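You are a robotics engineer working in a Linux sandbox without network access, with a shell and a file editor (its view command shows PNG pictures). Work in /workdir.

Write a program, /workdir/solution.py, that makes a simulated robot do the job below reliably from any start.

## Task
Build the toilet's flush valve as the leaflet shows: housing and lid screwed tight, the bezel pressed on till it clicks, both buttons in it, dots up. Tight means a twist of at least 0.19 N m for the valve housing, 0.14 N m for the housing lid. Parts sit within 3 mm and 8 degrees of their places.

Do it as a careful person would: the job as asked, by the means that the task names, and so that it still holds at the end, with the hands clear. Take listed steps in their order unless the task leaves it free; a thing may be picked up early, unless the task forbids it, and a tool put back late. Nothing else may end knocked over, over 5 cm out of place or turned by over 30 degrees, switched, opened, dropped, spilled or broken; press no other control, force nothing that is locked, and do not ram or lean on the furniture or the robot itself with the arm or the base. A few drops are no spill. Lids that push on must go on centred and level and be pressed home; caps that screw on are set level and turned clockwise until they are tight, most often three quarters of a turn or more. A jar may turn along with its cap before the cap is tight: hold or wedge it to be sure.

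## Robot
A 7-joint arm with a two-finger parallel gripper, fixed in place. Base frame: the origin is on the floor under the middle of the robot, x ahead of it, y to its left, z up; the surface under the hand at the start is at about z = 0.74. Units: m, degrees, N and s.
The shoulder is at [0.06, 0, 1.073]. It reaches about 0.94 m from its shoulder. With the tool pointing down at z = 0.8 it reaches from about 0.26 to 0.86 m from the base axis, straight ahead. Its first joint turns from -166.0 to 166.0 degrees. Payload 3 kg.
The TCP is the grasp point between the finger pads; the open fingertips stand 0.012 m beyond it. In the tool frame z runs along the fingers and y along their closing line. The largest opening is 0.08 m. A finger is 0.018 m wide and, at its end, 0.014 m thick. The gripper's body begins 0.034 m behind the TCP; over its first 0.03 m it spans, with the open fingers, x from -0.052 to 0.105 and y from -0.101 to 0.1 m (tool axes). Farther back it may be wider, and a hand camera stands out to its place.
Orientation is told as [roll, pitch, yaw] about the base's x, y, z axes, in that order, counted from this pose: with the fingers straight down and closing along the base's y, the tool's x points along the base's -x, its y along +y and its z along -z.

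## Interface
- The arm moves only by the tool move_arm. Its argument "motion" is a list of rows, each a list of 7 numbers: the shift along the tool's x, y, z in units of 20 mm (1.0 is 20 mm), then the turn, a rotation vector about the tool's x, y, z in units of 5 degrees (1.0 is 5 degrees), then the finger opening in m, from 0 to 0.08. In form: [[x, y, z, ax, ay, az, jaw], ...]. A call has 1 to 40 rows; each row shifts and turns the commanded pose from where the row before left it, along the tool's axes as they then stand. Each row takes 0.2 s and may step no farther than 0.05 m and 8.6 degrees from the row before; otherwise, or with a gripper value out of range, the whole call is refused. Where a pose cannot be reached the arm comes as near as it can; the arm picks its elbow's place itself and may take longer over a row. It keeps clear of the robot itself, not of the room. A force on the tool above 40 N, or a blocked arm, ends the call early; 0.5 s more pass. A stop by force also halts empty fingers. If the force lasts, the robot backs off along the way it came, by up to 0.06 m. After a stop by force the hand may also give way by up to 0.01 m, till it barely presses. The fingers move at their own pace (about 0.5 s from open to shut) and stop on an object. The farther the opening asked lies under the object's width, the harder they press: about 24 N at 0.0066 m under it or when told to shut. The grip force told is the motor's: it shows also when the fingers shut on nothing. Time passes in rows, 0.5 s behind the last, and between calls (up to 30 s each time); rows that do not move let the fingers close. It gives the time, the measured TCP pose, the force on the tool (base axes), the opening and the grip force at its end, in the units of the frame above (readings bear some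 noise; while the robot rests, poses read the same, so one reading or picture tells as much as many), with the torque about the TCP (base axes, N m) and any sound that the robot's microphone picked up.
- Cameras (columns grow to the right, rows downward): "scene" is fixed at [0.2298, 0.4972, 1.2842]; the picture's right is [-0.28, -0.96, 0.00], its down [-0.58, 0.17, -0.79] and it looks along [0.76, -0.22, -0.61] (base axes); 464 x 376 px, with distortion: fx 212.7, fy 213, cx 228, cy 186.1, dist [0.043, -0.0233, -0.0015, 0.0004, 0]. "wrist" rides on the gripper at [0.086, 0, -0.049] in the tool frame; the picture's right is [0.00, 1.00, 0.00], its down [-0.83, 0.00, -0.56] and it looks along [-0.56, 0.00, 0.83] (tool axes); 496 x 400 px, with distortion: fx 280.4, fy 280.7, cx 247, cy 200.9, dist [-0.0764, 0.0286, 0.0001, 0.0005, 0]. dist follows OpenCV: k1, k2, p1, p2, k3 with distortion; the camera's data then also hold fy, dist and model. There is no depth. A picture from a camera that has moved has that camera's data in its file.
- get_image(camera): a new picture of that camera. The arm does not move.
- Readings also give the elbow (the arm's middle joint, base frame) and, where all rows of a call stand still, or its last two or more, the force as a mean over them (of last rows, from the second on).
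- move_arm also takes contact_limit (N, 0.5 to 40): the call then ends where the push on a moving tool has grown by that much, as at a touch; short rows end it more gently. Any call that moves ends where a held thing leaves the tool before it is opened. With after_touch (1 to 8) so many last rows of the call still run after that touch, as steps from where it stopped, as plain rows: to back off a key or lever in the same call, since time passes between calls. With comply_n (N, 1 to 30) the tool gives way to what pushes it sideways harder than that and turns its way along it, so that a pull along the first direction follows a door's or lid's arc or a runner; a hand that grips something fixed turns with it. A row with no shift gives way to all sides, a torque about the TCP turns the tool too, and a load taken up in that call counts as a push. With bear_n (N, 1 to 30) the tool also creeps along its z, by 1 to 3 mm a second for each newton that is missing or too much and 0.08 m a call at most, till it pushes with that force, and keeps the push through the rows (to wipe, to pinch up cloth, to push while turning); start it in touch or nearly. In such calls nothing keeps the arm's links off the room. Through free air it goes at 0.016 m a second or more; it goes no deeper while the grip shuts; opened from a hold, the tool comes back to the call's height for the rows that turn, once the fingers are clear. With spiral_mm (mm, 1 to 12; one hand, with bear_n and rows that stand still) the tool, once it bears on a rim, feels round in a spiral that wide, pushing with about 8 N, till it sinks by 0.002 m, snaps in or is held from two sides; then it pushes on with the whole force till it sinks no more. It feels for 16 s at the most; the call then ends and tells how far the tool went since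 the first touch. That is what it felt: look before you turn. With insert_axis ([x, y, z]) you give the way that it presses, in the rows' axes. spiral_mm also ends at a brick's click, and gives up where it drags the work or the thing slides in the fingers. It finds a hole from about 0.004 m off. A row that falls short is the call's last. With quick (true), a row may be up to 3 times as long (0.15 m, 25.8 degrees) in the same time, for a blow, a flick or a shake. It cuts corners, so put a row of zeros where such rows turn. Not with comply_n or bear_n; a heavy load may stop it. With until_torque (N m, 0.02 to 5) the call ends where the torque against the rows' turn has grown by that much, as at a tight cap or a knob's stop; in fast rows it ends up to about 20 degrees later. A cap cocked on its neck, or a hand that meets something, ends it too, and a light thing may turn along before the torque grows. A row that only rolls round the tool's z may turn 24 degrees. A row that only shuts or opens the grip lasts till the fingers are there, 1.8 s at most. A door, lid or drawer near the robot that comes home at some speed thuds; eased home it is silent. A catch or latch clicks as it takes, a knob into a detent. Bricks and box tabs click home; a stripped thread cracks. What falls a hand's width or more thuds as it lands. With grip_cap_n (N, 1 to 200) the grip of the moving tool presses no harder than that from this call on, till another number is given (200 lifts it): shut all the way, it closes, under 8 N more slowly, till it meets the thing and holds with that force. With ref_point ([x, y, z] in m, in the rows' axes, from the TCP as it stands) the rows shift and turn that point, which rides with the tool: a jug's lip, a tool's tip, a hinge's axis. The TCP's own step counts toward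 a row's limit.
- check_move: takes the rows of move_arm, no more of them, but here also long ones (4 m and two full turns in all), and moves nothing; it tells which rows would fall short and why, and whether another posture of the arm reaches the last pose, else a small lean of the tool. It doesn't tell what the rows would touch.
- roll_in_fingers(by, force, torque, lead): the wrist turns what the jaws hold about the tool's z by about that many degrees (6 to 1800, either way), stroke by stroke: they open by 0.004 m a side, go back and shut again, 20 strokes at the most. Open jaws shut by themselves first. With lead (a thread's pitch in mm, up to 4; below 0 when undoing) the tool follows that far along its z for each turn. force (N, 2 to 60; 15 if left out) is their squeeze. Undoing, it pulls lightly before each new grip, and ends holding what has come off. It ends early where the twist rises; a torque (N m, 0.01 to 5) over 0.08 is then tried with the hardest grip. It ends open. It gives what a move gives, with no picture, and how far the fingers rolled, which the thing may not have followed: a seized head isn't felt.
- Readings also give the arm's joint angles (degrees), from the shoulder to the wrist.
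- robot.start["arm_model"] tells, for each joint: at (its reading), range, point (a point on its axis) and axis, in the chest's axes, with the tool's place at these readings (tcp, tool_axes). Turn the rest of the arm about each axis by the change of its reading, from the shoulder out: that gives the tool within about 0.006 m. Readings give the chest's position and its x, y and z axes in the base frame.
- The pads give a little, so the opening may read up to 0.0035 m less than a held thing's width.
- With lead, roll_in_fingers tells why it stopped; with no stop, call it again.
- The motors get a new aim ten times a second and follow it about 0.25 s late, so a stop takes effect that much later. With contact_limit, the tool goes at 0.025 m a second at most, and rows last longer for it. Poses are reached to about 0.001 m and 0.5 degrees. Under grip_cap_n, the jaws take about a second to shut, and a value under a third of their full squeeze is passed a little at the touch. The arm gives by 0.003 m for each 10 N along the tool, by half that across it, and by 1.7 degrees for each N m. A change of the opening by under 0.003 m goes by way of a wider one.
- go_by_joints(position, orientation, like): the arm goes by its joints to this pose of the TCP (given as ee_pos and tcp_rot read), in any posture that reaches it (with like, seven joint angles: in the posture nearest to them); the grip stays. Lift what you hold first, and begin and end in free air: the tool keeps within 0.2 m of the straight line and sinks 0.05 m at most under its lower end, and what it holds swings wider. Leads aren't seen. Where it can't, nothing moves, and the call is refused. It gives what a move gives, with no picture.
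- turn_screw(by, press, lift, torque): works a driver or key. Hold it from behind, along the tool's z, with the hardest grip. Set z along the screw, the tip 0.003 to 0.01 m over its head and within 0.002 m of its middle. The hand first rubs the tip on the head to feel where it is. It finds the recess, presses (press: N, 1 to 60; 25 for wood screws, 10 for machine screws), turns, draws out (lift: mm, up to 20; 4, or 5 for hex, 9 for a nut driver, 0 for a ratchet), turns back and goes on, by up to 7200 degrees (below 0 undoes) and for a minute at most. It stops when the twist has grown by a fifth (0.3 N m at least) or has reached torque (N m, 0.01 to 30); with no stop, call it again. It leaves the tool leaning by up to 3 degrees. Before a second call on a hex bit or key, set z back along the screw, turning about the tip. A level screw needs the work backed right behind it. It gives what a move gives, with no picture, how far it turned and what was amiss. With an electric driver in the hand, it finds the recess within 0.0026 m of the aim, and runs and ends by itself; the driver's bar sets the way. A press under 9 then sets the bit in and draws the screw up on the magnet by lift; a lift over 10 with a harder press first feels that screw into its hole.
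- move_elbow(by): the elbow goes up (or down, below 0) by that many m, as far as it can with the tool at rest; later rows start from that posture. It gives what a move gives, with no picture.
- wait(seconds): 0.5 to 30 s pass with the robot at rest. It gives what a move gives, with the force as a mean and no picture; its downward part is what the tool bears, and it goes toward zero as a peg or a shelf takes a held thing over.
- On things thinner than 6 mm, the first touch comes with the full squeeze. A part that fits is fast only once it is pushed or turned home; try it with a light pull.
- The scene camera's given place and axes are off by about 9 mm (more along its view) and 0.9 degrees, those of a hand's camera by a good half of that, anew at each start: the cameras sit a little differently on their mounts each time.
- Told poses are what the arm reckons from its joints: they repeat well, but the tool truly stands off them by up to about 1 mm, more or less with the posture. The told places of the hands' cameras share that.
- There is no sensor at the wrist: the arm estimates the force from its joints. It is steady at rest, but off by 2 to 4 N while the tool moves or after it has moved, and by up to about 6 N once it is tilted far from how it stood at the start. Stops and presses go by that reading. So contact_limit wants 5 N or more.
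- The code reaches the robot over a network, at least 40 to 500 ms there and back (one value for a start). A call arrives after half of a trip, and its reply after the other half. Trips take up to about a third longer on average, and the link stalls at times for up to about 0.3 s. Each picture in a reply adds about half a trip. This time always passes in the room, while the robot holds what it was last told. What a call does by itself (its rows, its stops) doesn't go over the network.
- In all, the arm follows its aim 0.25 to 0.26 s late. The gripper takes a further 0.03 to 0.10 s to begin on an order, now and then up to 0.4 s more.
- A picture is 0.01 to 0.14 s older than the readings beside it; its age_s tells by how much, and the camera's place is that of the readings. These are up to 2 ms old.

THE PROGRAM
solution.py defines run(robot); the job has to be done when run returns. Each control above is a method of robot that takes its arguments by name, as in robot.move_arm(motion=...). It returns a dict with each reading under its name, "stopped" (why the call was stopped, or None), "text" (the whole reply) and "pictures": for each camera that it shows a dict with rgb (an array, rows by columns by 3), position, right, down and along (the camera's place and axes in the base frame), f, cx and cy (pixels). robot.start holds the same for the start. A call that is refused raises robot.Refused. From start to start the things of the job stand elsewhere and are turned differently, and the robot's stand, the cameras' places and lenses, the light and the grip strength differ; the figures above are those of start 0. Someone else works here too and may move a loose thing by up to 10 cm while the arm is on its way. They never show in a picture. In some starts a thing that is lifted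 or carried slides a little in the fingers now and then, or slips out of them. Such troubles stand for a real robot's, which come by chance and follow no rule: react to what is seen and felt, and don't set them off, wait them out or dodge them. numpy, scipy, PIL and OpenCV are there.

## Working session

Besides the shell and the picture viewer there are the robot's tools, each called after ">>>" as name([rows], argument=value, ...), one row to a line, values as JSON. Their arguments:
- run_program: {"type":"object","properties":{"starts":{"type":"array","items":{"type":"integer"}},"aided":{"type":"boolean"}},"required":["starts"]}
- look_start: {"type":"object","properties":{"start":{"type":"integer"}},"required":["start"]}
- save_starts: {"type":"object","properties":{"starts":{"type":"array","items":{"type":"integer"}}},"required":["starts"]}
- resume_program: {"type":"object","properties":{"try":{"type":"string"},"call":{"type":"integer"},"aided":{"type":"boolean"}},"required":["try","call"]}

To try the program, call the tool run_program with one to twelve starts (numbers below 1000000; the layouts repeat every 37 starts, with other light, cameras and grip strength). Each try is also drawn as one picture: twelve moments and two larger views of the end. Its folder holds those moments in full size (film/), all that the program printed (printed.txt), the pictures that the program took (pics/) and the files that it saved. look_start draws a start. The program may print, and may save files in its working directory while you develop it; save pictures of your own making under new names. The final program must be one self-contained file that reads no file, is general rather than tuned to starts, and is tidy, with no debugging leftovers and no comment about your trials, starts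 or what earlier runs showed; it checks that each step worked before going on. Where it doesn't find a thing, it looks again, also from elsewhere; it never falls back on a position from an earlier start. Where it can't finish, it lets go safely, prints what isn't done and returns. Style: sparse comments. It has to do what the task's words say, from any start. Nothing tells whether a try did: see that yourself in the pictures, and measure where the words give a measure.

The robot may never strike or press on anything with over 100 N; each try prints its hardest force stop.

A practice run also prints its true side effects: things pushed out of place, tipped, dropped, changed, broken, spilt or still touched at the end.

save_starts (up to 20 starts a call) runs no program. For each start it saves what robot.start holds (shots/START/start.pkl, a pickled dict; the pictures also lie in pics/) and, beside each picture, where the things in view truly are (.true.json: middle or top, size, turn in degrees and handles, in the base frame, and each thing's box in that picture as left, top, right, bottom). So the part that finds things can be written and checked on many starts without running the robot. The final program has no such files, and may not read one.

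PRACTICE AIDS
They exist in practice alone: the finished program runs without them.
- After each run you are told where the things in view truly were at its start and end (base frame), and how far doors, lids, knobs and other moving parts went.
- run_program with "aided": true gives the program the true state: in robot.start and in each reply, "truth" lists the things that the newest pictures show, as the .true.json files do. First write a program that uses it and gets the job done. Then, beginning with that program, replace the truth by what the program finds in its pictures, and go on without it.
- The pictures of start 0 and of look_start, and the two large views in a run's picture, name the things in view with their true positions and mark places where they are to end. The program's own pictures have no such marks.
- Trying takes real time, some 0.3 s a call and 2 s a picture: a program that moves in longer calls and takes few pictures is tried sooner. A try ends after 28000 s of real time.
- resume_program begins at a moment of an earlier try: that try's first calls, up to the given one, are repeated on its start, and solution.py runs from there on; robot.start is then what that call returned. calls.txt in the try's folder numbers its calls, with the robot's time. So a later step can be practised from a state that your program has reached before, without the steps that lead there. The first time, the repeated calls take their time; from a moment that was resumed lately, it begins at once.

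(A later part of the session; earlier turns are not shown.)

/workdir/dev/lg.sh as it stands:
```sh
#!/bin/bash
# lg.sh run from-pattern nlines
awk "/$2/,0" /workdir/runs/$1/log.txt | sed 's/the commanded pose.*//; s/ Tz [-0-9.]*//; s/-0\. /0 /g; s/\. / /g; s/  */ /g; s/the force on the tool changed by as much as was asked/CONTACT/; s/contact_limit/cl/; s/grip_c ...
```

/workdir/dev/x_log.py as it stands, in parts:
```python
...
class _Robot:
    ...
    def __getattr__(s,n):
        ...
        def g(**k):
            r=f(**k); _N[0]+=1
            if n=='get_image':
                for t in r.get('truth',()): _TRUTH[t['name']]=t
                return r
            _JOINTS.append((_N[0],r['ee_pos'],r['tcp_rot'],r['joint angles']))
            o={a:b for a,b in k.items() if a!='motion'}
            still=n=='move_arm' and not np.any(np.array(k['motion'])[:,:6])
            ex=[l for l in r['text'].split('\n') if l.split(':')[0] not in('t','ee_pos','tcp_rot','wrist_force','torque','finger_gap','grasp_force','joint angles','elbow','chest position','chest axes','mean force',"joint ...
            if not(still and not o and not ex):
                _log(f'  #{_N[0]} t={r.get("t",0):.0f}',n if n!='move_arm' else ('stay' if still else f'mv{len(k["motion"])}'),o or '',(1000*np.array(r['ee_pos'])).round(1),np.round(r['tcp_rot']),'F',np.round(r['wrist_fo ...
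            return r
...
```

```bash
cd /workdir; dev/lg.sh 027_start51 "insert tube" 48 170; echo; grep -n "40 N\|above 40\|force on the tool" runs/027_start53/log.txt | grep -v "changed by as much" | cut -c1-330
```

```text
> insert tube 
 #105 t=170 mv11 [649.8 100.7 919.5] [0 0 25.] F [1 0 1.] gap 19.4 29.0 
 fit@look_at_hold #107 ['tube'] d [ 0.07 -0.08 0 0 0 0 ] q=0.35
 fit@slid #107 ['tube'] d [ 0.09 -0.07 0.19 0 0.01 0 ] q=0.35
 fit@slid #107 ['tube'] d [ 0.17 -0.04 -0.36 0 -0.09 0 ] q=0.37
 fit@line_up #107 ['base'] d [ 0.16 0.15 0 0 0 0 ] q=0.36
 #108 t=172 mv2 [650.4 100.4 907.5] [ 0 0 25.] F [1 1 2.] gap 19.4 29.2 
 fit@look_at_hold #110 ['tube'] d [ 0.03 -0.09 0 0 0 0 ] q=0.34
 fit@slid #110 ['tube'] d [-0.38 -0.29 -0.88 0 0.65 0 ] q=0.35
 fit@slid #110 ['tube'] d [-0.38 -0.29 0.76 0 0.74 0 ] q=0.37
 fit@line_up #110 ['base'] d [-0.14 0.42 0 0 0 0 ] q=0.36
 #111 t=174 mv1 [649.2 100.4 908.4] [0 -1 24.] F [1 1 2.] gap 19.4 29.2 
 #112 t=176 mv9 {'cl': 12} [649.8 100.1 875.8] [0 0 24.] F [0 1 2.] gap 19.4 28.9 stopped in row 7: CONTACT; 
 #113 t=178 mv4 [649.6 100.7 907.9] [ 0 0 25.] F [ 0 -1 0.] gap 19.4 28.8 
 #114 t=179 mv3 [649.8 100.7 919.4] [ 0 0 25.] F [-1 0 1.] gap 19.4 28.9 
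 fit@look_at_hold #116 ['tube'] d [ 0 -0.01 0 0 0 0 ] q=0.35
 fit@slid #116 ['tube'] d [-0.37 -0.18 0.05 0 0.64 0 ] q=0.35
 fit@slid #116 ['tube'] d [ 0.09 0.03 -0.34 0 -0.04 0 ] q=0.37
 fit@line_up #116 ['base'] d [ 0.06 -0.03 0 0 0 0 ] q=0.37
 #117 t=181 mv2 [650.2 100.3 908.7] [0 0 25.] F [-1 0 1.] gap 19.4 29.3 
 fit@look_at_hold #119 ['tube'] d [0 -0.08 0 0 0 0 ] q=0.34
 fit@slid #119 ['tube'] d [-0.5 -0.32 -1.5 0 0.79 0 ] q=0.37
 fit@slid #119 ['tube'] d [-0.39 -0.26 0.12 0 0.73 0 ] q=0.37
 fit@line_up #119 ['base'] d [ 0.19 0.11 0 0 0 0 ] q=0.35
 #120 t=183 mv1 [649.7 100.1 908.3] [0 0 25.] F [0 0 1.] gap 19.4 28.9 
 fit@look_at_hold #122 ['tube'] d [ 0.02 -0.09 0 0 0 0 ] q=0.33
 fit@slid #122 ['tube'] d [-0.76 -0.47 -1.02 0 1.19 0 ] q=0.37
 fit@slid #122 ['tube'] d [-0.57 -0.38 0.63 0 0.88 0 ] q=0.36
 fit@line_up #122 ['base'] d [ 0.02 0.32 0 0 0 0 ] q=0.36
 #123 t=185 mv1 [649.9 100.4 908.4] [ 0 0 24.] F [0 0 2.] gap 19.4 28.6 
 #124 t=188 mv9 {'cl': 12} [650.3 100.5 875.9] [ 0 0 24.] F [2 0 4.] gap 19.4 29.0 stopped in row 7: CONTACT; 
 #125 t=189 mv4 [649 100.1 907.8] [ 0 0 25.] F [1 0 1.] gap 19.4 28.9 
 #126 t=190 mv3 [649.1 100 920.4] [ 0 0 25.] F [0 0 2.] gap 19.4 29.2 
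 fit@look_at_hold #128 ['tube'] d [-0.02 0.01 0 0 0 0 ] q=0.35
 fit@slid #128 ['tube'] d [-0.46 -0.18 -1.39 0 0.87 0 ] q=0.37
 fit@slid #128 ['tube'] d [-0.08 -0.01 -0.04 0 0.25 0 ] q=0.37
 fit@line_up #128 ['base'] d [ 0.22 0.38 0 0 0 0 ] q=0.36
 #129 t=193 mv2 [650.2 100.1 908.4] [ 0 0 25.] F [0 1 2.] gap 19.4 29.3 
 fit@look_at_hold #131 ['tube'] d [-0.01 0.02 0 0 0 0 ] q=0.34
 fit@slid #131 ['tube'] d [-0.05 0.01 -0.25 0 0.09 0 ] q=0.33
 fit@slid #131 ['tube'] d [-0.24 -0.08 0.04 0 0.52 0 ] q=0.38
 fit@line_up #131 ['base'] d [ 0.13 0.23 0 0 0 0 ] q=0.36
 #132 t=194 mv1 [650.2 100.3 906.9] [0 0 24.] F [1 1 2.] gap 19.4 29.4 
 #133 t=197 mv9 {'cl': 12} [650.3 100.4 875.7] [0 0 24.] F [0 0 5.] gap 19.4 28.5 stopped in row 7: CONTACT; 
 #134 t=198 mv4 [650.7 99.9 908.1] [ 0 0 25.] F [1 0 2.] gap 19.4 29.5 
 #135 t=200 mv3 [650.5 100.1 920 ] [ 0 0 25.] F [0 0 1.] gap 19.4 29.2 
 fit@look_at_hold #137 ['tube'] d [-0.08 0.11 0 0 0 0 ] q=0.33
 fit@slid #137 ['tube'] d [-0.41 -0.04 0.84 0 0.45 0 ] q=0.33

61:  #73 t=144 stay {'grip_cap_n': 200} [709.9  31.6 753.5] [-0. -0. 33.] F [1. 2. 0.] Tz 0.05 gap 51.2 0.0 stops so far: 1, the hardest at 40 N | stopped in row 1: the force on the tool passed its limit at 40 N (the readings are from after the stop); the commanded pose is now the measured one
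62:  #74 t=146 stay {'grip_cap_n': 200} [710.5  31.4 753.7] [-0. -0. 33.] F [1. 1. 1.] Tz 0.04 gap 59.4 0.1 stops so far: 1, the hardest at 40 N
63:  #75 t=147 mv2  [709.9  31.3 818.2] [-0. -0. 33.] F [-1. -0. -2.] Tz 0.07 gap 59.4 0.0 stops so far: 1, the hardest at 40 N
65:  #76 t=151 mv18  [705.8  92.6 898.5] [  0.  -5. -87.] F [-0.  1.  1.] Tz 0.03 gap 59.4 0.0 stops so far: 1, the hardest at 40 N
66:  #77 t=153 move_elbow {'by': 0.3} [705.3  91.9 898.8] [  0.  -5. -87.] F [-1.  0. -0.] Tz 0.0 gap 59.4 0.1 out of reach, approached as far as the arm can: row 1 | stops so far: 1, the hardest at 40 N
67:  #78 t=154 stay  [705.2  92.1 898.3] [  0.  -5. -87.] F [-1.  1. -0.] Tz 0.0 gap 59.4 0.2 stops so far: 1, the hardest at 40 N
68:  #80 t=158 mv14  [649.2  28.7 899.5] [-0. -5.  3.] F [-2.  1. -0.] Tz -0.04 gap 59.4 0.2 stops so far: 1, the hardest at 40 N
69:  #81 t=159 stay  [649.1  28.8 899.2] [-0. -5.  3.] F [-2.  2. -0.] Tz -0.05 gap 59.4 0.1 stops so far: 1, the hardest at 40 N
70:  #83 t=163 mv14  [712.8 -30.  898.4] [ 0. -5. 93.] F [-1.  0. -1.] Tz 0.01 gap 59.4 0.0 stops so far: 1, the hardest at 40 N
71:  #84 t=164 stay  [712.7 -30.  898.6] [ 0. -5. 93.] F [-1. -0. -1.] Tz 0.01 gap 59.4 0.0 stops so far: 1, the hardest at 40 N
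72:  #86 t=168 mv14  [771.8  34.6 898.2] [  -0.   -5. -177.] F [1. 0. 0.] Tz 0.11 gap 59.4 0.0 stops so far: 1, the hardest at 40 N
73:  #87 t=169 move_elbow {'by': 0.3} [772.2  34.9 898.6] [  -0.   -5. -177.] F [-0. -1. -1.] Tz 0.07 gap 59.4 0.2 out of reach, approached as far as the arm can: row 1 | stops so far: 1, the hardest at 40 N
74:  #88 t=170 stay  [772.2  34.7 898.6] [  -0.   -5. -177.] F [-0. -1. -1.] Tz 0.07 gap 59.4 0.1 stops so far: 1, the hardest at 40 N
80:  #90 t=176 stay {'grip_cap_n': 200} [772.2  34.7 898.6] [  -0.   -5. -177.] F [-0. -1. -1.] Tz 0.03 gap 59.4 0.0 stops so far: 1, the hardest at 40 N
81:  #91 t=182 mv24  [710.9  31.7 818.7] [-0. -0. 18.] F [ 1. -1.  0.] Tz 0.06 gap 59.4 0.0 stops so far: 1, the hardest at 40 N
82:  #92 t=183 stay  [710.3  31.5 818. ] [-0.  0. 18.] F [ 1.  0. -0.] Tz 0.06 gap 59.4 0.0 stops so far: 1, the hardest at 40 N
84:  #94 t=184 mv1  [710.5  31.5 807.6] [-0.  0. 18.] F [ 1. -0.  1.] Tz 0.01 gap 59.4 0.0 stops so far: 1, the hardest at 40 N
85:  #95 t=187 mv2 {'contact_limit': 12} [710.6  31.7 753.5] [-0. -0. 18.] F [1. 1. 3.] Tz 0.11 gap 59.1 0.0 stops so far: 1, the hardest at 40 N
86:  #96 t=188 stay  [710.6  31.8 753.5] [-0. -0. 18.] F [1. 1. 3.] Tz 0.08 gap 59.4 0.1 stops so far: 1, the hardest at 40 N
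88:  #98 t=190 mv1 {'contact_limit': 12} [710.6  31.8 753.5] [-0. -0. 18.] F [2. 1. 3.] Tz 0.09 gap 59.4 0.0 stops so far: 1, the hardest at 40 N
89:  #99 t=191 stay {'grip_cap_n': 200} [710.6  31.6 754. ] [-0. -0. 18.] F [2. 0. 6.] Tz 0.05 gap 41.3 24.9 stops so far: 1, the hardest at 40 N
90:  #100 t=192 stay  [710.5  31.6 753.9] [-0. -0. 18.] F [2. 0. 6.] Tz 0.05 gap 41.3 25.1 stops so far: 1, the hardest at 40 N
93:  #102 t=194 mv2  [709.2  31.7 771.3] [-0. -0. 18.] F [-1.  1. -0.] Tz -0.03 gap 41.3 24.6 stops so far: 1, the hardest at 40 N
95:  #103 t=196 mv10  [701.6 200.  858.8] [ 0.  0. 28.] F [-0. -1. -1.] Tz 0.06 gap 41.3 25.1 stops so far: 1, the hardest at 40 N
96:  #104 t=197 stay  [701.5 200.2 858.8] [ 0. -0. 28.] F [-0. -0. -0.] Tz 0.02 gap 41.3 24.5 stops so far: 1, the hardest at 40 N
101:  #106 t=199 mv2  [702.3 199.7 848.1] [-0. -0. 27.] F [ 0. -1. -0.] Tz 0.07 gap 41.3 25.8 stops so far: 1, the hardest at 40 N
102:  #107 t=200 stay  [702.4 199.5 847.7] [-0. -0. 27.] F [-0. -1. -0.] Tz 0.04 gap 41.3 25.0 stops so far: 1, the hardest at 40 N
107:  #109 t=201 mv1  [702.7 199.7 848.8] [-0. -0. 27.] F [-0. -1. -1.] Tz 0.04 gap 41.3 24.9 stops so far: 1, the hardest at 40 N
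108:  #110 t=204 mv8 {'contact_limit': 12} [702.9 199.9 794.7] [-0. -0. 27.] F [ 0. -2.  1.] Tz 0.04 gap 41.3 25.0 stops so far: 1, the hardest at 40 N
109:  #111 t=206 stay {'grip_cap_n': 200} [702.8 199.9 794.7] [-0. -0. 27.] F [ 0. -2.  1.] Tz 0.03 gap 55.1 0.0 stops so far: 1, the hardest at 40 N
110:  #112 t=207 mv4  [701.9 199.8 859.2] [-0. -0. 27.] F [1. 1. 0.] Tz 0.03 gap 55.1 0.0 stops so far: 1, the hardest at 40 N
112:  #113 t=209 mv3  [701.9 199.  859.8] [-0. -0. 27.] F [1. 1. 0.] Tz 0.02 gap 55.1 0.0 stops so far: 1, the hardest at 40 N
113:  #114 t=210 stay  [701.9 199.  859.8] [-0. -0. 27.] F [1. 1. 0.] Tz 0.03 gap 55.1 0.1 stops so far: 1, the hardest at 40 N
114:  #116 t=214 mv15  [701.7 199.2 859.3] [  0.   0. 128.] F [-2. -1. -0.] Tz -0.02 gap 55.1 0.1 stops so far: 1, the hardest at 40 N
115:  #117 t=215 stay  [701.8 199.2 859.5] [  0.   0. 128.] F [-2. -1. -0.] Tz -0.04 gap 55.1 0.0 stops so far: 1, the hardest at 40 N
128:  #119 t=218 stay {'grip_cap_n': 200} [701.7 199.2 859.5] [  0.   0. 128.] F [-2. -0. -0.] Tz -0.04 gap 37.0 0.0 stops so far: 1, the hardest at 40 N
129:  #120 t=220 mv11  [705.9 328.5 877.5] [ 0.  0. 57.] F [-1. -1. -2.] Tz -0.02 gap 37.0 0.0 stops so far: 1, the hardest at 40 N
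130:  #121 t=221 stay  [705.7 328.7 877.6] [ 0.  0. 57.] F [-0. -0. -2.] Tz 0.01 gap 37.0 0.0 stops so far: 1, the hardest at 40 N
132:  #123 t=224 mv1  [705.2 328.3 867.5] [-0.  0. 57.] F [-0.  1. -1.] Tz -0.02 gap 37.0 0.1 stops so far: 1, the hardest at 40 N
133:  #124 t=227 mv2 {'contact_limit': 12} [705.3 328.5 811.3] [-0.  0. 57.] F [-0.  1.  1.] Tz 0.02 gap 37.0 0.1 stops so far: 1, the hardest at 40 N
134:  #125 t=228 stay  [705.2 328.5 811.4] [-0.  0. 57.] F [-0.  1.  1.] Tz 0.01 gap 37.0 0.2 stops so far: 1, the hardest at 40 N
136:  #127 t=229 mv1 {'contact_limit': 12} [705.4 328.5 811.4] [ 0.  0. 57.] F [-0.  1.  1.] Tz -0.02 gap 37.0 0.0 stops so far: 1, the hardest at 40 N
137:  #128 t=231 stay {'grip_cap_n': 200} [705.3 328.4 811.2] [ 0.  0. 57.] F [-0.  1.  1.] Tz -0.01 gap 20.1 24.4 stops so far: 1, the hardest at 40 N
138:  #129 t=232 stay  [705.3 328.4 811.2] [ 0.  0. 57.] F [-0.  1.  1.] Tz -0.01 gap 20.1 25.1 stops so far: 1, the hardest at 40 N
141:  #131 t=233 mv2  [705.2 328.6 832. ] [ 0.  0. 57.] F [-1.  1. -0.] Tz -0.1 gap 20.1 25.2 stops so far: 1, the hardest at 40 N
143:  #132 t=236 mv9  [702.5 200.3 919.3] [-0. -0. 58.] F [ 1. -1. -2.] Tz -0.05 gap 20.1 25.0 stops so far: 1, the hardest at 40 N
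144:  #133 t=237 stay  [702.5 200.  919.2] [-0.  0. 57.] F [ 1. -1. -2.] Tz -0.05 gap 20.1 25.1 stops so far: 1, the hardest at 40 N
149:  #135 t=238 mv2  [702.5 200.3 905.9] [ 0.  0. 57.] F [ 0.  0. -2.] Tz 0.08 gap 20.1 24.4 stops so far: 1, the hardest at 40 N
150:  #136 t=239 stay  [702.5 200.  906.2] [ 0.  0. 57.] F [ 0.  0. -1.] Tz 0.09 gap 20.1 25.2 stops so far: 1, the hardest at 40 N
155:  #138 t=241 mv1  [702.5 200.  906.2] [ 0.  0. 57.] F [ 1.  0. -1.] Tz 0.08 gap 20.1 24.9 stops so far: 1, the hardest at 40 N
156:  #139 t=244 mv9 {'contact_limit': 12} [702.5 200.1 849.2] [ 0.  0. 57.] F [-3. -0.  6.] Tz 0.03 gap 20.1 25.1 stops so far: 1, the hardest at 40 N
157:  #140 t=246 stay {'grip_cap_n': 200} [702.5 200.  849.1] [ 0.  0. 57.] F [-1.  0. -0.] Tz 0.03 gap 34.0 0.1 stops so far: 1, the hardest at 40 N
158:  #141 t=247 mv3  [701.9 199.9 899.8] [ 0.  0. 57.] F [ 1. -0. -0.] Tz 0.05 gap 34.0 0.1 stops so far: 1, the hardest at 40 N
160:  #142 t=248 mv3  [701.6 199.1 899.9] [ 0.  0. 57.] F [ 0.  0. -0.] Tz 0.03 gap 34.0 0.0 stops so far: 1, the hardest at 40 N
161:  #143 t=249 stay  [701.6 199.1 899.9] [ 0.  0. 57.] F [ 0.  0. -0.] Tz 0.04 gap 34.0 0.1 stops so far: 1, the hardest at 40 N
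162:  #145 t=254 mv15  [701.3 199.3 899.9] [  0.   0. 157.] F [ 1.  1. -2.] Tz -0.03 gap 34.0 0.1 stops so far: 1, the hardest at 40 N
163:  #146 t=254 stay  [701.3 199.5 900.1] [  0.   0. 157.] F [ 1.  1. -2.] Tz -0.02 gap 34.0 0.0 stops so far: 1, the hardest at 40 N
175:  #148 t=257 stay {'grip_cap_n': 200} [701.3 199.5 900. ] [  0.   0. 157.] F [ 1.  1. -2.] Tz -0.04 gap 59.1 0.0 stops so far: 1, the hardest at 40 N
176:  #149 t=261 mv14  [585.  443.6 834.2] [-0. -0. 70.] F [-2. -2. -0.] Tz 0.02 gap 59.1 0.1 stops so far: 1, the hardest at 40 N
177:  #150 t=262 stay  [584.7 443.2 833.7] [-0. -0. 70.] F [-1. -2. -1.] Tz 0.03 gap 59.1 0.1 stops so far: 1, the hardest at 40 N
179:  #152 t=263 mv1  [585.6 442.7 822.9] [-0. -0. 70.] F [-1. -1. -1.] Tz 0.06 gap 59.1 0.1 stops so far: 1, the hardest at 40 N
180:  #153 t=266 mv2 {'contact_limit': 12} [585.2 443.2 768.3] [-0. -0. 70.] F [-2. -0.  1.] Tz 0.03 gap 59.1 0.1 stops so far: 1, the hardest at 40 N
181:  #154 t=267 stay  [585.1 443.  768.3] [-0. -0. 70.] F [-2. -0.  1.] Tz 0.03 gap 59.1 0.1 stops so far: 1, the hardest at 40 N
183:  #156 t=268 mv1 {'contact_limit': 12} [584.7 442.3 768.3] [ 0.  0. 70.] F [-2. -1.  0.] Tz 0.0 gap 59.1 0.1 stops so far: 1, the hardest at 40 N
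184:  #157 t=270 stay {'grip_cap_n': 200} [584.5 442.5 768.1] [ 0.  0. 70.] F [-2. -0.  0.] Tz -0.01 gap 42.2 25.4 stops so far: 1, the hardest at 40 N
185:  #158 t=271 stay  [584.4 442.5 768.1] [ 0.  0. 70.] F [-2. -0.  0.] Tz 0.0 gap 42.2 25.1 stops so far: 1, the hardest at 40 N
188:  #160 t=272 mv2  [584.6 442.1 787.9] [-0.  0. 70.] F [-1.  0.  0.] Tz -0.02 gap 42.2 25.3 stops so far: 1, the hardest at 40 N
190:  #161 t=276 mv16  [700.2 199.9 915.8] [-0.  0. 72.] F [-1. -1. -1.] Tz -0.07 gap 42.2 24.9 stops so far: 1, the hardest at 40 N
191:  #162 t=277 stay  [700.3 199.5 915.9] [-0.  0. 72.] F [-1. -1. -1.] Tz -0.08 gap 42.2 24.5 stops so far: 1, the hardest at 40 N
196:  #164 t=279 mv2  [701.6 199.  903.7] [-0.  0. 72.] F [-1. -0.  1.] Tz 0.01 gap 42.2 24.6 stops so far: 1, the hardest at 40 N
197:  #165 t=280 stay  [701.5 199.  903.3] [-0.  0. 72.] F [-1. -0.  1.] Tz -0.01 gap 42.2 25.0 stops so far: 1, the hardest at 40 N
202:  #167 t=281 mv1  [703.  199.3 903.3] [-0.  0. 72.] F [-1. -0.  1.] Tz -0.02 gap 42.2 25.1 stops so far: 1, the hardest at 40 N
203:  #168 t=285 mv10 {'contact_limit': 12} [702.4 198.9 833. ] [-0.  0. 72.] F [-0. -1.  0.] Tz 0.03 gap 42.2 25.3 stops so far: 1, the hardest at 40 N
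204:  #169 t=286 stay {'grip_cap_n': 200} [702.4 198.9 833. ] [ 0.  0. 72.] F [-0. -1.  0.] Tz 0.04 gap 56.4 0.1 stops so far: 1, the hardest at 40 N
205:  #170 t=288 mv4  [702.5 198.9 900.1] [ 0.  0. 72.] F [-1.  0. -0.] Tz -0.04 gap 56.4 0.0 stops so far: 1, the hardest at 40 N
207:  #171 t=289 mv3  [702.5 199.  900.1] [ 0.  0. 72.] F [-1.  0. -0.] Tz -0.04 gap 56.4 0.0 stops so far: 1, the hardest at 40 N
208:  #172 t=290 stay  [702.5 199.  900.2] [ 0.  0. 72.] F [-1.  0. -0.] Tz -0.03 gap 56.4 0.1 stops so far: 1, the hardest at 40 N
209:  #174 t=294 mv15  [700.9 200.5 900.4] [  0.  -0. -28.] F [-1.  0. -0.] Tz 0.01 gap 56.4 0.0 stops so far: 1, the hardest at 40 N
210:  #175 t=295 stay  [700.9 200.6 900.5] [  0.  -0. -28.] F [-0.  0.  0.] Tz 0.01 gap 56.4 0.1 stops so far: 1, the hardest at 40 N
221:  #177 t=298 stay {'grip_cap_n': 200} [700.9 200.6 900.5] [  0.  -0. -27.] F [-1.  0.  0.] Tz -0.01 gap 55.4 0.1 stops so far: 1, the hardest at 40 N
222:  #178 t=301 mv12  [823.3 176.9 823.2] [ 0.  0. 38.] F [-1. -2.  0.] Tz -0.06 gap 55.4 0.0 stops so far: 1, the hardest at 40 N
223:  #179 t=302 stay  [823.5 177.1 823.7] [ 0.  0. 38.] F [-1. -1.  0.] Tz -0.07 gap 55.4 0.0 stops so far: 1, the hardest at 40 N
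225:  #181 t=303 mv1  [823.7 176.9 813.3] [ 0.  0. 38.] F [-1. -0.  0.] Tz -0.02 gap 55.4 0.1 stops so far: 1, the hardest at 40 N
226:  #182 t=306 mv2 {'contact_limit': 12} [823.4 177.1 758. ] [ 0.  0. 38.] F [ 1.  0. -1.] Tz -0.02 gap 55.4 0.0 stops so far: 1, the hardest at 40 N
227:  #183 t=307 stay  [823.5 177.1 758.4] [ 0.  0. 38.] F [ 1.  0. -1.] Tz -0.02 gap 55.4 0.1 stops so far: 1, the hardest at 40 N
< truncated lines 135-356 >
...0.] Tz 0.06 gap 70.9 0.1 stops so far: 2, the hardest at 40 N
659:  #480 t=999 stay  [700.5 199.3 852.7] [  0.  -0. -32.] F [ 0.  0. -0.] Tz 0.07 gap 70.9 0.0 stops so far: 2, the hardest at 40 N
660:  #482 t=1006 mv31  [701.9 199.3 851.7] [   0.   -0. -157.] F [ 0.  0. -1.] Tz -0.02 gap 70.9 0.1 stops so far: 2, the hardest at 40 N
661:  #483 t=1009 stay {'grip_cap_n': 13} [701.9 199.6 851.8] [   0.   -0. -157.] F [-3.  1.  0.] Tz 0.0 gap 58.4 12.6 stops so far: 2, the hardest at 40 N
662:  #484 t=1016 mv27 {'until_torque': 0.3} [700.4 199.4 850.9] [ 0.  0. -8.] F [-5. -1.  0.] Tz 0.03 gap 58.4 11.7 stops so far: 2, the hardest at 40 N
663:  #485 t=1018 stay {'grip_cap_n': 22} [700.5 199.4 850.9] [ 0.  0. -8.] F [-6. -1.  0.] Tz 0.03 gap 58.1 20.1 stops so far: 2, the hardest at 40 N
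664:  #486 t=1019 mv1  [700.5 199.5 850.8] [  0.   0. -13.] F [-6.  0.  0.] Tz -0.03 gap 58.1 19.6 stops so far: 2, the hardest at 40 N
665:  #487 t=1020 mv1  [700.6 199.6 850.8] [  0.   0. -20.] F [-8.  0.  1.] Tz -0.09 gap 58.1 20.0 stops so far: 2, the hardest at 40 N
666:  #488 t=1020 mv1  [700.6 199.6 850.8] [  0.   0. -26.] F [-8. -0.  0.] Tz -0.14 gap 58.1 19.3 stops so far: 2, the hardest at 40 N
667:  #489 t=1022 mv1  [700.7 199.7 850.7] [  0.   0. -31.] F [-8.  1.  0.] Tz -0.13 gap 58.1 19.9 stops so far: 2, the hardest at 40 N
668:  #490 t=1024 stay {'grip_cap_n': 200} [700.6 199.7 850.7] [  0.   0. -32.] F [-1.  1.  0.] Tz -0.13 gap 71.3 0.2 stops so far: 2, the hardest at 40 N
669:  #491 t=1024 stay  [700.6 199.7 850.7] [  0.   0. -32.] F [-1.  1.  0.] Tz -0.13 gap 71.3 0.0 stops so far: 2, the hardest at 40 N
670:  #493 t=1032 mv31  [703.5 199.5 854.1] [   0.   -0. -157.] F [-1.  1. -0.] Tz -0.14 gap 71.3 0.1 stops so far: 2, the hardest at 40 N
671:  #494 t=1035 stay {'grip_cap_n': 13} [703.3 200.3 854.3] [   0.    0. -158.] F [ 1.  4. -0.] Tz -0.12 gap 57.8 11.4 stops so far: 2, the hardest at 40 N
672:  #495 t=1041 mv27 {'until_torque': 0.3} [700.2 199.2 853. ] [-0.  0. -8.] F [-10.  -1.   2.] Tz -0.05 gap 57.4 12.2 stops so far: 2, the hardest at 40 N
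673:  #496 t=1043 stay {'grip_cap_n': 22} [700.2 199.2 852.9] [-1.  0. -8.] F [-10.  -1.   1.] Tz -0.08 gap 57.4 20.1 stops so far: 2, the hardest at 40 N
674:  #497 t=1044 mv1  [700.3 199.3 852.9] [ -0.   0. -14.] F [-11.  -0.   2.] Tz -0.09 gap 57.4 19.7 stops so far: 2, the hardest at 40 N
675:  #498 t=1045 mv1  [700.3 199.4 852.9] [ -0.   0. -20.] F [-9. -0.  0.] Tz -0.09 gap 57.4 20.2 stops so far: 2, the hardest at 40 N
676:  #499 t=1046 mv1  [700.3 199.6 852.8] [ -1.   0. -26.] F [-9.  0.  1.] Tz -0.05 gap 57.4 19.6 stops so far: 2, the hardest at 40 N
677:  #500 t=1047 mv1  [700.4 199.7 852.8] [ -1.   0. -32.] F [-9. -1.  1.] Tz 0.03 gap 57.4 19.4 stops so far: 2, the hardest at 40 N
678:  #501 t=1048 stay {'grip_cap_n': 200} [700.3 199.6 852.7] [ -0.   0. -32.] F [0. 0. 1.] Tz -0.02 gap 71.3 0.1 stops so far: 2, the hardest at 40 N
679:  #502 t=1050 stay  [700.3 199.6 852.8] [ -0.   0. -32.] F [0. 0. 1.] Tz -0.01 gap 71.3 0.0 stops so far: 2, the hardest at 40 N
680:  #504 t=1057 mv31  [704.3 199.6 854.6] [   0.    0. -158.] F [-2.  2.  0.] Tz -0.09 gap 71.3 0.1 stops so far: 2, the hardest at 40 N
681:  #505 t=1060 stay {'grip_cap_n': 13} [703.9 200.7 854.5] [   0.    0. -158.] F [-2.  4. -0.] Tz -0.14 gap 58.4 12.4 stops so far: 2, the hardest at 40 N
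682:  #506 t=1061 mv27 {'until_torque': 0.3} [705.3 198.7 854.7] [  0.   1. 172.] F [ 1. -0.  1.] Tz -0.21 gap 57.8 13.1 stops so far: 2, the hardest at 40 N | stopped in row 5: the torque grew by the amount asked; the commanded pose is now the measured one
683:  #507 t=1063 stay {'grip_cap_n': 22} [705.3 198.7 854.7] [  0.   1. 172.] F [ 0. -0.  1.] Tz -0.08 gap 57.8 19.5 stops so far: 2, the hardest at 40 N
684:  #508 t=1064 mv1  [704.5 198.7 854.7] [  0.  -0. 168.] F [ 1. -2.  1.] Tz 0.55 gap 58.1 20.1 stops so far: 2, the hardest at 40 N
685:  #509 t=1065 mv1  [704.4 198.4 854.8] [  0.   0. 162.] F [ 0. -4. -1.] Tz 0.42 gap 58.1 20.9 stops so far: 2, the hardest at 40 N
686:  #510 t=1066 mv1  [705.2 197.3 854.8] [ -0.   0. 155.] F [-1. -2. -1.] Tz 0.18 gap 57.8 20.2 stops so far: 2, the hardest at 40 N
687:  #511 t=1067 mv1  [705.3 196.9 854.7] [  0.   0. 150.] F [-1. -4.  1.] Tz 0.53 gap 57.4 18.5 stops so far: 2, the hardest at 40 N
688:  #512 t=1069 stay {'grip_cap_n': 200} [705.3 196.8 854.7] [  0.   0. 150.] F [-1.  1. -1.] Tz -0.11 gap 71.3 0.1 stops so far: 2, the hardest at 40 N
689:  #513 t=1070 mv3  [704.6 199.4 908.3] [  0.   0. 149.] F [-1.  0. -0.] Tz -0.16 gap 71.3 0.0 stops so far: 2, the hardest at 40 N
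691:  #514 t=1072 mv3  [701.  199.2 908.2] [  0.   0. 149.] F [-1.  0. -0.] Tz -0.15 gap 71.3 0.0 stops so far: 2, the hardest at 40 N
692:  #515 t=1073 stay  [701.  199.2 908.1] [  0.   0. 149.] F [-1.  0. -0.] Tz -0.15 gap 71.3 0.0 stops so far: 2, the hardest at 40 N
693:  #517 t=1077 mv15  [701.  199.3 908.1] [ 0.  0. 48.] F [-1.  0.  0.] Tz -0.07 gap 71.3 0.1 stops so far: 2, the hardest at 40 N
694:  #518 t=1078 stay  [701.  199.3 908.3] [ 0.  0. 48.] F [-0.  0. -0.] Tz -0.07 gap 71.3 0.0 stops so far: 2, the hardest at 40 N
703:  #520 t=1079 stay {'grip_cap_n': 200} [701.  199.3 908.2] [ 0.  0. 48.] F [-0.  0. -0.] Tz -0.07 gap 70.3 0.0 stops so far: 2, the hardest at 40 N
704:  #521 t=1082 mv8  [551.8 330.5 834.7] [ 0.  0. 64.] F [-0. -1. -0.] Tz 0.01 gap 70.3 0.0 stops so far: 2, the hardest at 40 N
705:  #522 t=1083 stay  [551.9 330.3 834.9] [ 0.  0. 64.] F [-0. -1. -0.] Tz 0.03 gap 70.3 0.0 stops so far: 2, the hardest at 40 N
707:  #524 t=1085 mv1  [552.  329.9 824.9] [-0.  0. 64.] F [ 0.  0. -0.] Tz -0.05 gap 70.3 0.1 stops so far: 2, the hardest at 40 N
708:  #525 t=1088 mv2 {'contact_limit': 12} [552.5 330.1 770.1] [-0.  0. 64.] F [ 0.  0. -0.] Tz -0.06 gap 70.3 0.0 stops so far: 2, the hardest at 40 N
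709:  #526 t=1088 stay  [552.5 330.  770.4] [-0.  0. 64.] F [ 0.  0. -1.] Tz -0.06 gap 70.3 0.0 stops so far: 2, the hardest at 40 N
711:  #528 t=1090 mv1 {'contact_limit': 12} [552.5 330.  770.3] [-0.  0. 64.] F [ 0.  1. -1.] Tz -0.06 gap 70.3 0.2 stops so far: 2, the hardest at 40 N
712:  #529 t=1091 stay {'grip_cap_n': 200} [552.3 330.2 770.2] [-0.  0. 64.] F [ 1.  0. -0.] Tz -0.03 gap 53.5 25.3 stops so far: 2, the hardest at 40 N
713:  #530 t=1092 stay  [552.3 330.2 770.2] [-0.  0. 64.] F [ 1.  1. -0.] Tz -0.03 gap 53.5 25.3 stops so far: 2, the hardest at 40 N
716:  #532 t=1094 mv2  [551.7 330.2 789.4] [ 0.  0. 64.] F [ 2.  1. -1.] Tz -0.06 gap 53.5 25.1 stops so far: 2, the hardest at 40 N
718:  #533 t=1099 mv21  [701.2 199.5 925. ] [ -0.   0. 131.] F [-0.  2. -0.] Tz -0.08 gap 53.5 24.7 stops so far: 2, the hardest at 40 N
719:  #534 t=1100 stay  [701.2 199.5 924.8] [ -0.   0. 131.] F [ 0.  1. -0.] Tz -0.06 gap 53.5 25.4 stops so far: 2, the hardest at 40 N
724:  #536 t=1101 mv2  [701.2 200.1 913.9] [ -0.   0. 131.] F [-0.  1. -1.] Tz -0.12 gap 53.5 24.6 stops so far: 2, the hardest at 40 N
725:  #537 t=1102 stay  [701.3 199.9 914.1] [ -0.   0. 131.] F [-0.  1. -1.] Tz -0.12 gap 53.5 25.1 stops so far: 2, the hardest at 40 N
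730:  #539 t=1104 mv1  [701.1 200.  912.6] [  0.   0. 131.] F [-0.  1. -2.] Tz -0.17 gap 53.5 25.0 stops so far: 2, the hardest at 40 N
731:  #540 t=1104 stay  [701.  200.4 913.7] [  0.   0. 131.] F [-0.  2. -2.] Tz -0.2 gap 53.5 24.5 stops so far: 2, the hardest at 40 N
736:  #542 t=1106 mv1  [701.  200.2 913.7] [ -0.   0. 131.] F [-0.  2. -2.] Tz -0.22 gap 53.5 25.0 stops so far: 2, the hardest at 40 N
737:  #543 t=1108 mv5 {'contact_limit': 12} [700.9 199.5 890.7] [ -0.   0. 131.] F [-4. -4.  8.] Tz 0.0 gap 53.5 25.2 heard: snap | stops so far: 2, the hardest at 40 N
738:  #544 t=1110 stay {'grip_cap_n': 200} [700.8 199.4 890.7] [ -0.   0. 131.] F [ 1. -1.  0.] Tz -0.06 gap 67.3 0.0 stops so far: 2, the hardest at 40 N
739:  #545 t=1111 mv3  [700.7 199.6 929. ] [ -0.   0. 131.] F [-0. -0.  0.] Tz -0.07 gap 67.3 0.1 stops so far: 2, the hardest at 40 N
741:  #546 t=1112 mv3  [701.7 199.2 928.8] [ -0.   0. 131.] F [ 0. -1.  1.] Tz -0.04 gap 67.3 0.1 stops so far: 2, the hardest at 40 N
742:  #547 t=1113 stay  [701.7 199.3 928.9] [ -0.   0. 131.] F [ 0. -1.  1.] Tz -0.04 gap 67.3 0.1 stops so far: 2, the hardest at 40 N
743:  #549 t=1118 mv15  [701.6 199.4 929.3] [ 0.  0. 31.] F [ 1.  1. -2.] Tz -0.09 gap 67.3 0.0 stops so far: 2, the hardest at 40 N
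744:  #550 t=1118 stay  [701.6 199.3 929.3] [ 0.  0. 31.] F [ 1.  1. -2.] Tz -0.09 gap 67.3 0.0 stops so far: 2, the hardest at 40 N
752:  #552 t=1120 stay {'grip_cap_n': 200} [701.6 199.2 929.3] [ 0.  0. 31.] F [ 1.  1. -2.] Tz -0.09 gap 53.5 0.1 stops so far: 2, the hardest at 40 N
753:  #553 t=1124 mv13  [669.1 392.2 833.9] [ -0.   0. 100.] F [ 0. -1. -0.] Tz -0.07 gap 53.5 0.2 stops so far: 2, the hardest at 40 N
754:  #554 t=1125 stay  [669.  391.7 833.7] [ -0.   0. 100.] F [ 0. -1. -1.] Tz -0.05 gap 53.5 0.1 stops so far: 2, the hardest at 40 N
756:  #556 t=1126 mv1  [668.3 389.4 822.1] [ 0. -0. 99.] F [ 0.  0. -1.] Tz -0.18 gap 53.5 0.1 stops so far: 2, the hardest at 40 N
757:  #557 t=1129 mv2 {'contact_limit': 12} [667.9 389.8 767.8] [ 0. -0. 99.] F [ 0. -0. -1.] Tz 0.0 gap 53.5 0.1 stops so far: 2, the hardest at 40 N
758:  #558 t=1130 stay  [668.  389.6 767.9] [ 0. -0. 99.] F [ 1.  0. -1.] Tz -0.01 gap 53.5 0.1 stops so far: 2, the hardest at 40 N
760:  #560 t=1132 mv1 {'contact_limit': 12} [667.7 391.3 767.8] [ 0. -0. 99.] F [ 0.  0. -1.] Tz -0.03 gap 53.5 0.0 stops so far: 2, the hardest at 40 N
761:  #561 t=1133 stay {'grip_cap_n': 200} [667.5 390.7 768. ] [ 0. -0. 99.] F [ 0.  0. -1.] Tz -0.08 gap 36.3 25.0 stops so far: 2, the hardest at 40 N
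762:  #562 t=1134 stay  [667.6 390.7 768. ] [ 0. -0. 99.] F [ 0.  0. -2.] Tz -0.07 gap 36.3 25.2 stops so far: 2, the hardest at 40 N
765:  #564 t=1136 mv2  [668.2 390.2 787.9] [ 0. -0. 99.] F [ 0.  0. -0.] Tz -0.23 gap 36.3 24.6 stops so far: 2, the hardest at 40 N
767:  #565 t=1139 mv15  [701.7 210.1 944.7] [-0. -0. 89.] F [-1. -1. -1.] Tz -0.12 gap 36.3 24.8 stops so far: 2, the hardest at 40 N
768:  #566 t=1140 stay  [702.  210.3 944.6] [-0. -0. 89.] F [-1. -1. -1.] Tz -0.15 gap 36.3 24.6 stops so far: 2, the hardest at 40 N
773:  #568 t=1142 mv2  [701.1 210.3 932.5] [-0. -0. 89.] F [-1. -2.  0.] Tz -0.16 gap 36.3 25.1 stops so far: 2, the hardest at 40 N
774:  #569 t=1143 stay  [701.1 210.2 932.5] [-0. -0. 89.] F [-1. -2. -0.] Tz -0.17 gap 36.3 24.6 stops so far: 2, the hardest at 40 N
779:  #571 t=1144 mv1  [701.1 210.2 932.5] [-0. -0. 89.] F [-1. -2. -0.] Tz -0.16 gap 36.3 24.9 stops so far: 2, the hardest at 40 N
780:  #572 t=1146 mv5 {'contact_limit': 12} [701.2 210.5 907.5] [-0. -0. 89.] F [-2. -1.  7.] Tz -0.08 gap 36.3 25.4 stops so far: 2, the hardest at 40 N
781:  #573 t=1148 stay {'grip_cap_n': 200} [701.2 210.6 907.6] [-0. -0. 89.] F [-1. -1.  1.] Tz -0.08 gap 50.2 0.1 stops so far: 2, the hardest at 40 N
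782:  #574 t=1149 mv2  [701.2 209.9 939.1] [ 0.  0. 89.] F [-1.  1.  1.] Tz -0.07 gap 50.2 0.1 stops so far: 2, the hardest at 40 N
784:  #575 t=1150 mv3  [700.8 214.  939.3] [ 0.  0. 89.] F [0. 1. 0.] Tz -0.02 gap 50.2 0.0 stops so far: 2, the hardest at 40 N
785:  #576 t=1152 stay  [700.8 213.9 939.4] [ 0.  0. 89.] F [0. 1. 0.] Tz 0.0 gap 50.2 0.0 stops so far: 2, the hardest at 40 N
786:  #578 t=1156 mv15  [700.9 214.4 939.7] [  0.   0. -11.] F [-1.  0.  0.] Tz -0.09 gap 50.2 0.1 stops so far: 2, the hardest at 40 N
787:  #579 t=1156 stay  [700.9 214.2 939.4] [  0.   0. -11.] F [-1.  0.  1.] Tz -0.1 gap 50.2 0.1 stops so far: 2, the hardest at 40 N
794:  #581 t=1158 stay {'grip_cap_n': 200} [700.9 214.3 939.4] [  0.   0. -11.] F [-1.  0.  0.] Tz -0.11 gap 58.4 0.1 stops so far: 2, the hardest at 40 N
795:  #582 t=1165 mv26  [826.7   9.  834.1] [  0.   0. 160.] F [-1. -2. -1.] Tz -0.1 gap 58.4 0.1 stops so far: 2, the hardest at 40 N
796:  #583 t=1166 stay  [826.6   8.8 834. ] [  0.   0. 160.] F [-1. -2. -1.] Tz -0.12 gap 58.4 0.1 stops so far: 2, the hardest at 40 N
798:  #585 t=1167 mv1  [824.6   8.8 823.6] [ -0.  -0. 159.] F [ 0. -2. -0.] Tz -0.15 gap 58.4 0.1 stops so far: 2, the hardest at 40 N
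799:  #586 t=1170 mv2 {'contact_limit': 12} [825.1   8.8 768.1] [ -0.  -0. 159.] F [-0. -1.  1.] Tz 0.0 gap 58.4 0.0 stops so far: 2, the hardest at 40 N
800:  #587 t=1171 stay  [825.    8.6 768. ] [  0.  -0. 159.] F [-0. -1.  0.] Tz 0.0 gap 58.4 0.1 stops so far: 2, the hardest at 40 N
802:  #589 t=1172 mv1 {'contact_limit': 12} [824.    9.1 767.9] [  0.  -0. 159.] F [-1. -1.  0.] Tz -0.05 gap 58.4 0.0 stops so far: 2, the hardest at 40 N
803:  #590 t=1174 stay {'grip_cap_n': 200} [824.1   9.1 767.9] [  0.  -0. 159.] F [-1. -1.  1.] Tz -0.05 gap 41.3 24.8 stops so far: 2, the hardest at 40 N
804:  #591 t=1175 stay  [824.1   9.1 767.9] [  0.  -0. 159.] F [-1. -1.  1.] Tz -0.06 gap 41.3 24.4 stops so far: 2, the hardest at 40 N
807:  #593 t=1176 mv2  [823.4   8.7 787.1] [  0.  -0. 158.] F [-0. -1. -3.] Tz -0.02 gap 41.3 24.7 stops so far: 2, the hardest at 40 N
809:  #594 t=1185 mv40  [772.3  85.1 954.1] [  0.  -0. -90.] F [-1.  1.  1.] Tz -0.07 gap 41.3 25.3 stops so far: 2, the hardest at 40 N
810:  #595 t=1187 mv5  [699.3 196.2 953.2] [  0.  -0. -90.] F [ 1. -0.  1.] Tz -0.04 gap 41.3 25.4 stops so far: 2, the hardest at 40 N
811:  #596 t=1188 stay  [699.3 196.6 953. ] [  0.  -0. -90.] F [-0. -0.  1.] Tz -0.04 gap 41.3 25.4 stops so far: 2, the hardest at 40 N
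816:  #598 t=1190 mv2  [701.5 197.1 943.3] [  0.  -0. -91.] F [1. 1. 1.] Tz -0.08 gap 41.3 25.3 stops so far: 2, the hardest at 40 N
817:  #599 t=1190 stay  [701.4 197.1 943.3] [  0.  -0. -91.] F [1. 1. 1.] Tz -0.08 gap 41.3 24.4 stops so far: 2, the hardest at 40 N
822:  #601 t=1192 mv1  [701.3 196.9 941.9] [ -0.  -1. -91.] F [-0.  0.  2.] Tz -0.12 gap 41.3 25.2 stops so far: 2, the hardest at 40 N
823:  #602 t=1194 mv6 {'contact_limit': 12} [701.3 196.6 908. ] [  0.  -1. -91.] F [-4.  0. 10.] Tz -0.1 gap 41.3 25.1 stops so far: 2, the hardest at 40 N
824:  #603 t=1197 stay {'grip_cap_n': 200} [701.2 196.6 908.2] [  0.  -1. -91.] F [-1.  2.  1.] Tz -0.09 gap 55.4 0.0 stops so far: 2, the hardest at 40 N
825:  #604 t=1198 mv2  [701.1 196.6 938.9] [  0.  -0. -91.] F [-1. -0.  1.] Tz -0.15 gap 55.4 0.0 stops so far: 2, the hardest at 40 N
827:  #605 t=1199 mv3  [700.5 189.6 939.7] [  0.  -0. -91.] F [-1. -1.  0.] Tz -0.13 gap 55.4 0.1 stops so far: 2, the hardest at 40 N
828:  #606 t=1200 stay  [700.5 189.7 939.6] [  0.  -0. -91.] F [-2. -1.  0.] Tz -0.14 gap 55.4 0.0 stops so far: 2, the hardest at 40 N
829:  #608 t=1204 mv15  [700.9 188.8 939.1] [ 0. -0. 10.] F [ 0.  0. -2.] Tz 0.03 gap 55.4 0.0 stops so far: 2, the hardest at 40 N
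830:  #609 t=1205 stay  [700.8 189.  939.1] [ 0. -0. 10.] F [ 0.  0. -2.] Tz 0.02 gap 55.4 0.1 stops so far: 2, the hardest at 40 N
833:  #611 t=1208 mv10  [ 489.3  133.  1068.7] [ 0. -0. 17.] F [ 0. -0.  1.] Tz -0.08 gap 55.4 0.0 stops so far: 2, the hardest at 40 N
```

```bash
cd /workdir; sed -i "s/'chest axes','mean force',/'chest axes','mean force','stops so far',/" dev/x_log.py; sed -i 's/stops so far: [0-9]*, the hardest at [0-9]* N//' runs/027_start53/log.txt; dev/lg.sh 027_start53 "base .[0-9 ]" 1 200; dev/lg.sh 027_start53 "> pick washer" 14 150; grep -n "passed its limit" runs/027_start53/log.txt | cut -c1-120; grep -n "^> \|studied\|^!!" runs/027_start53/log.txt | awk -F: '$1>240 && $1<520' | cut -c1-100 | tr '\n' ';' | cut -c1-1500
```

```text
 base [701.91 200.22 739.46 0 0 -0.13] leaflet [912 276 5.13] mount [-1.47 -6.91 0.93 0.43 0.12 -0.09] cpu 48.047852682
> pick washer 
 grasp 0 [710 32 753 33 0.] True [ 0 0 -33.]
 #64 t=131 stay {'cap': 200} [585.4 442.1 830.8] [ 0 25 180.] F [-4 -2 0.] gap 59.4 0.0 
 #65 t=136 mv21 [709.4 31.7 817.2] [ 0 0 33.] F [0 -2 -2.] gap 59.4 0.0 
 noticed washer[710.4 32.3 0 ]
 #68 t=138 mv1 [711 31.2 807.7] [ 0 0 33.] F [-2 0 -2.] gap 59.4 0.1 
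 #69 t=141 mv2 {'cl': 12} [710.4 31.2 753.6] [0 0 33.] F [0 1 2.] gap 59.4 0.1 
 fit@close_on #71 ['washer'] d [ 0.22 0.32 0 0 0 0 ] q=0.36
 #72 t=143 mv1 {'cl': 12} [710.3 31.2 753.5] [0 0 33.] F [0 0 3.] gap 59.7 0.1 
 #73 t=144 stay {'cap': 200} [709.9 31.6 753.5] [0 0 33.] F [1 2 0.] gap 51.2 0.0 | stopped in row 1: the force on the tool passed its limit at 40 N (
 #74 t=146 stay {'cap': 200} [710.5 31.4 753.7] [0 0 33.] F [1 1 1.] gap 59.4 0.1 
 #75 t=147 mv2 [709.9 31.3 818.2] [0 0 33.] F [-1 0 -2.] gap 59.4 0.0 
> study washer 
 #76 t=151 mv18 [705.8 92.6 898.5] [ 0 -5 -87.] F [0 1 1.] gap 59.4 0.0 
61:  #73 t=144 stay {'grip_cap_n': 200} [709.9  31.6 753.5] [-0. -0. 33.] F [1. 2. 0.] Tz 0.05 gap 51.2 0.0  | stopped i
601:  #432 t=905 mv2 {'contact_limit': 12} [ 677.8 -141.1  753.1] [-0.  0. 18.] F [0. 1. 0.] Tz -0.02 gap 74.9 0.0  | st
252:> inspect green ;258:> add housing ;259:> tidy_up ;260:> put_on housing ;265:> pick housing ;266:> search housing ;277:> study housing ;285:    studied housing True (array([830.3, 247.6, 785.5]), array([ 0.,  0., -0.])) truth [];286:> pick housing {'any_way': True};293:> search housing ;304:> study housing ;312:    studied housing True (array([830.1, 247.5, 785.5]), array([ 0.,  0., -0.])) truth [];319:> search housing ;330:> study housing ;338:    studied housing True (array([830. , 247.6, 785.5]), array([ 0.,  0., -1.])) truth [];346:> search housing ;357:> study housing ;365:    studied housing True (array([830.3, 247.4, 785.5]), array([ 0.,  0., -0.])) truth [];372:> search housing ;382:> study housing ;390:    studied housing True (array([830. , 247.7, 785.5]), array([ 0.,  0., -0.])) truth [];397:> search housing ;408:> study housing ;416:    studied housing True (array([829.9, 247.5, 785.5]), array([ 0.,  0., -0.])) truth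 [];423:> search housing ;433:> study housing ;441:    studied housing True (array([830. , 247.6, 785.5]), array([ 0.,  0., -0.])) truth [];442:!! trouble the housing could not be gripped;443:> tidy_up ;444:> put_on housing ;449:> pick housing ;450:> pick housing {'any_way': True};458:> search housing ;468:> study housing ;477:    studied housing True (array([830.1, 247.7, 785.5]), array([0., 0., 0.])) truth [];493:> tidy_up ;494:> set_down ;504:> pick housing ;
```

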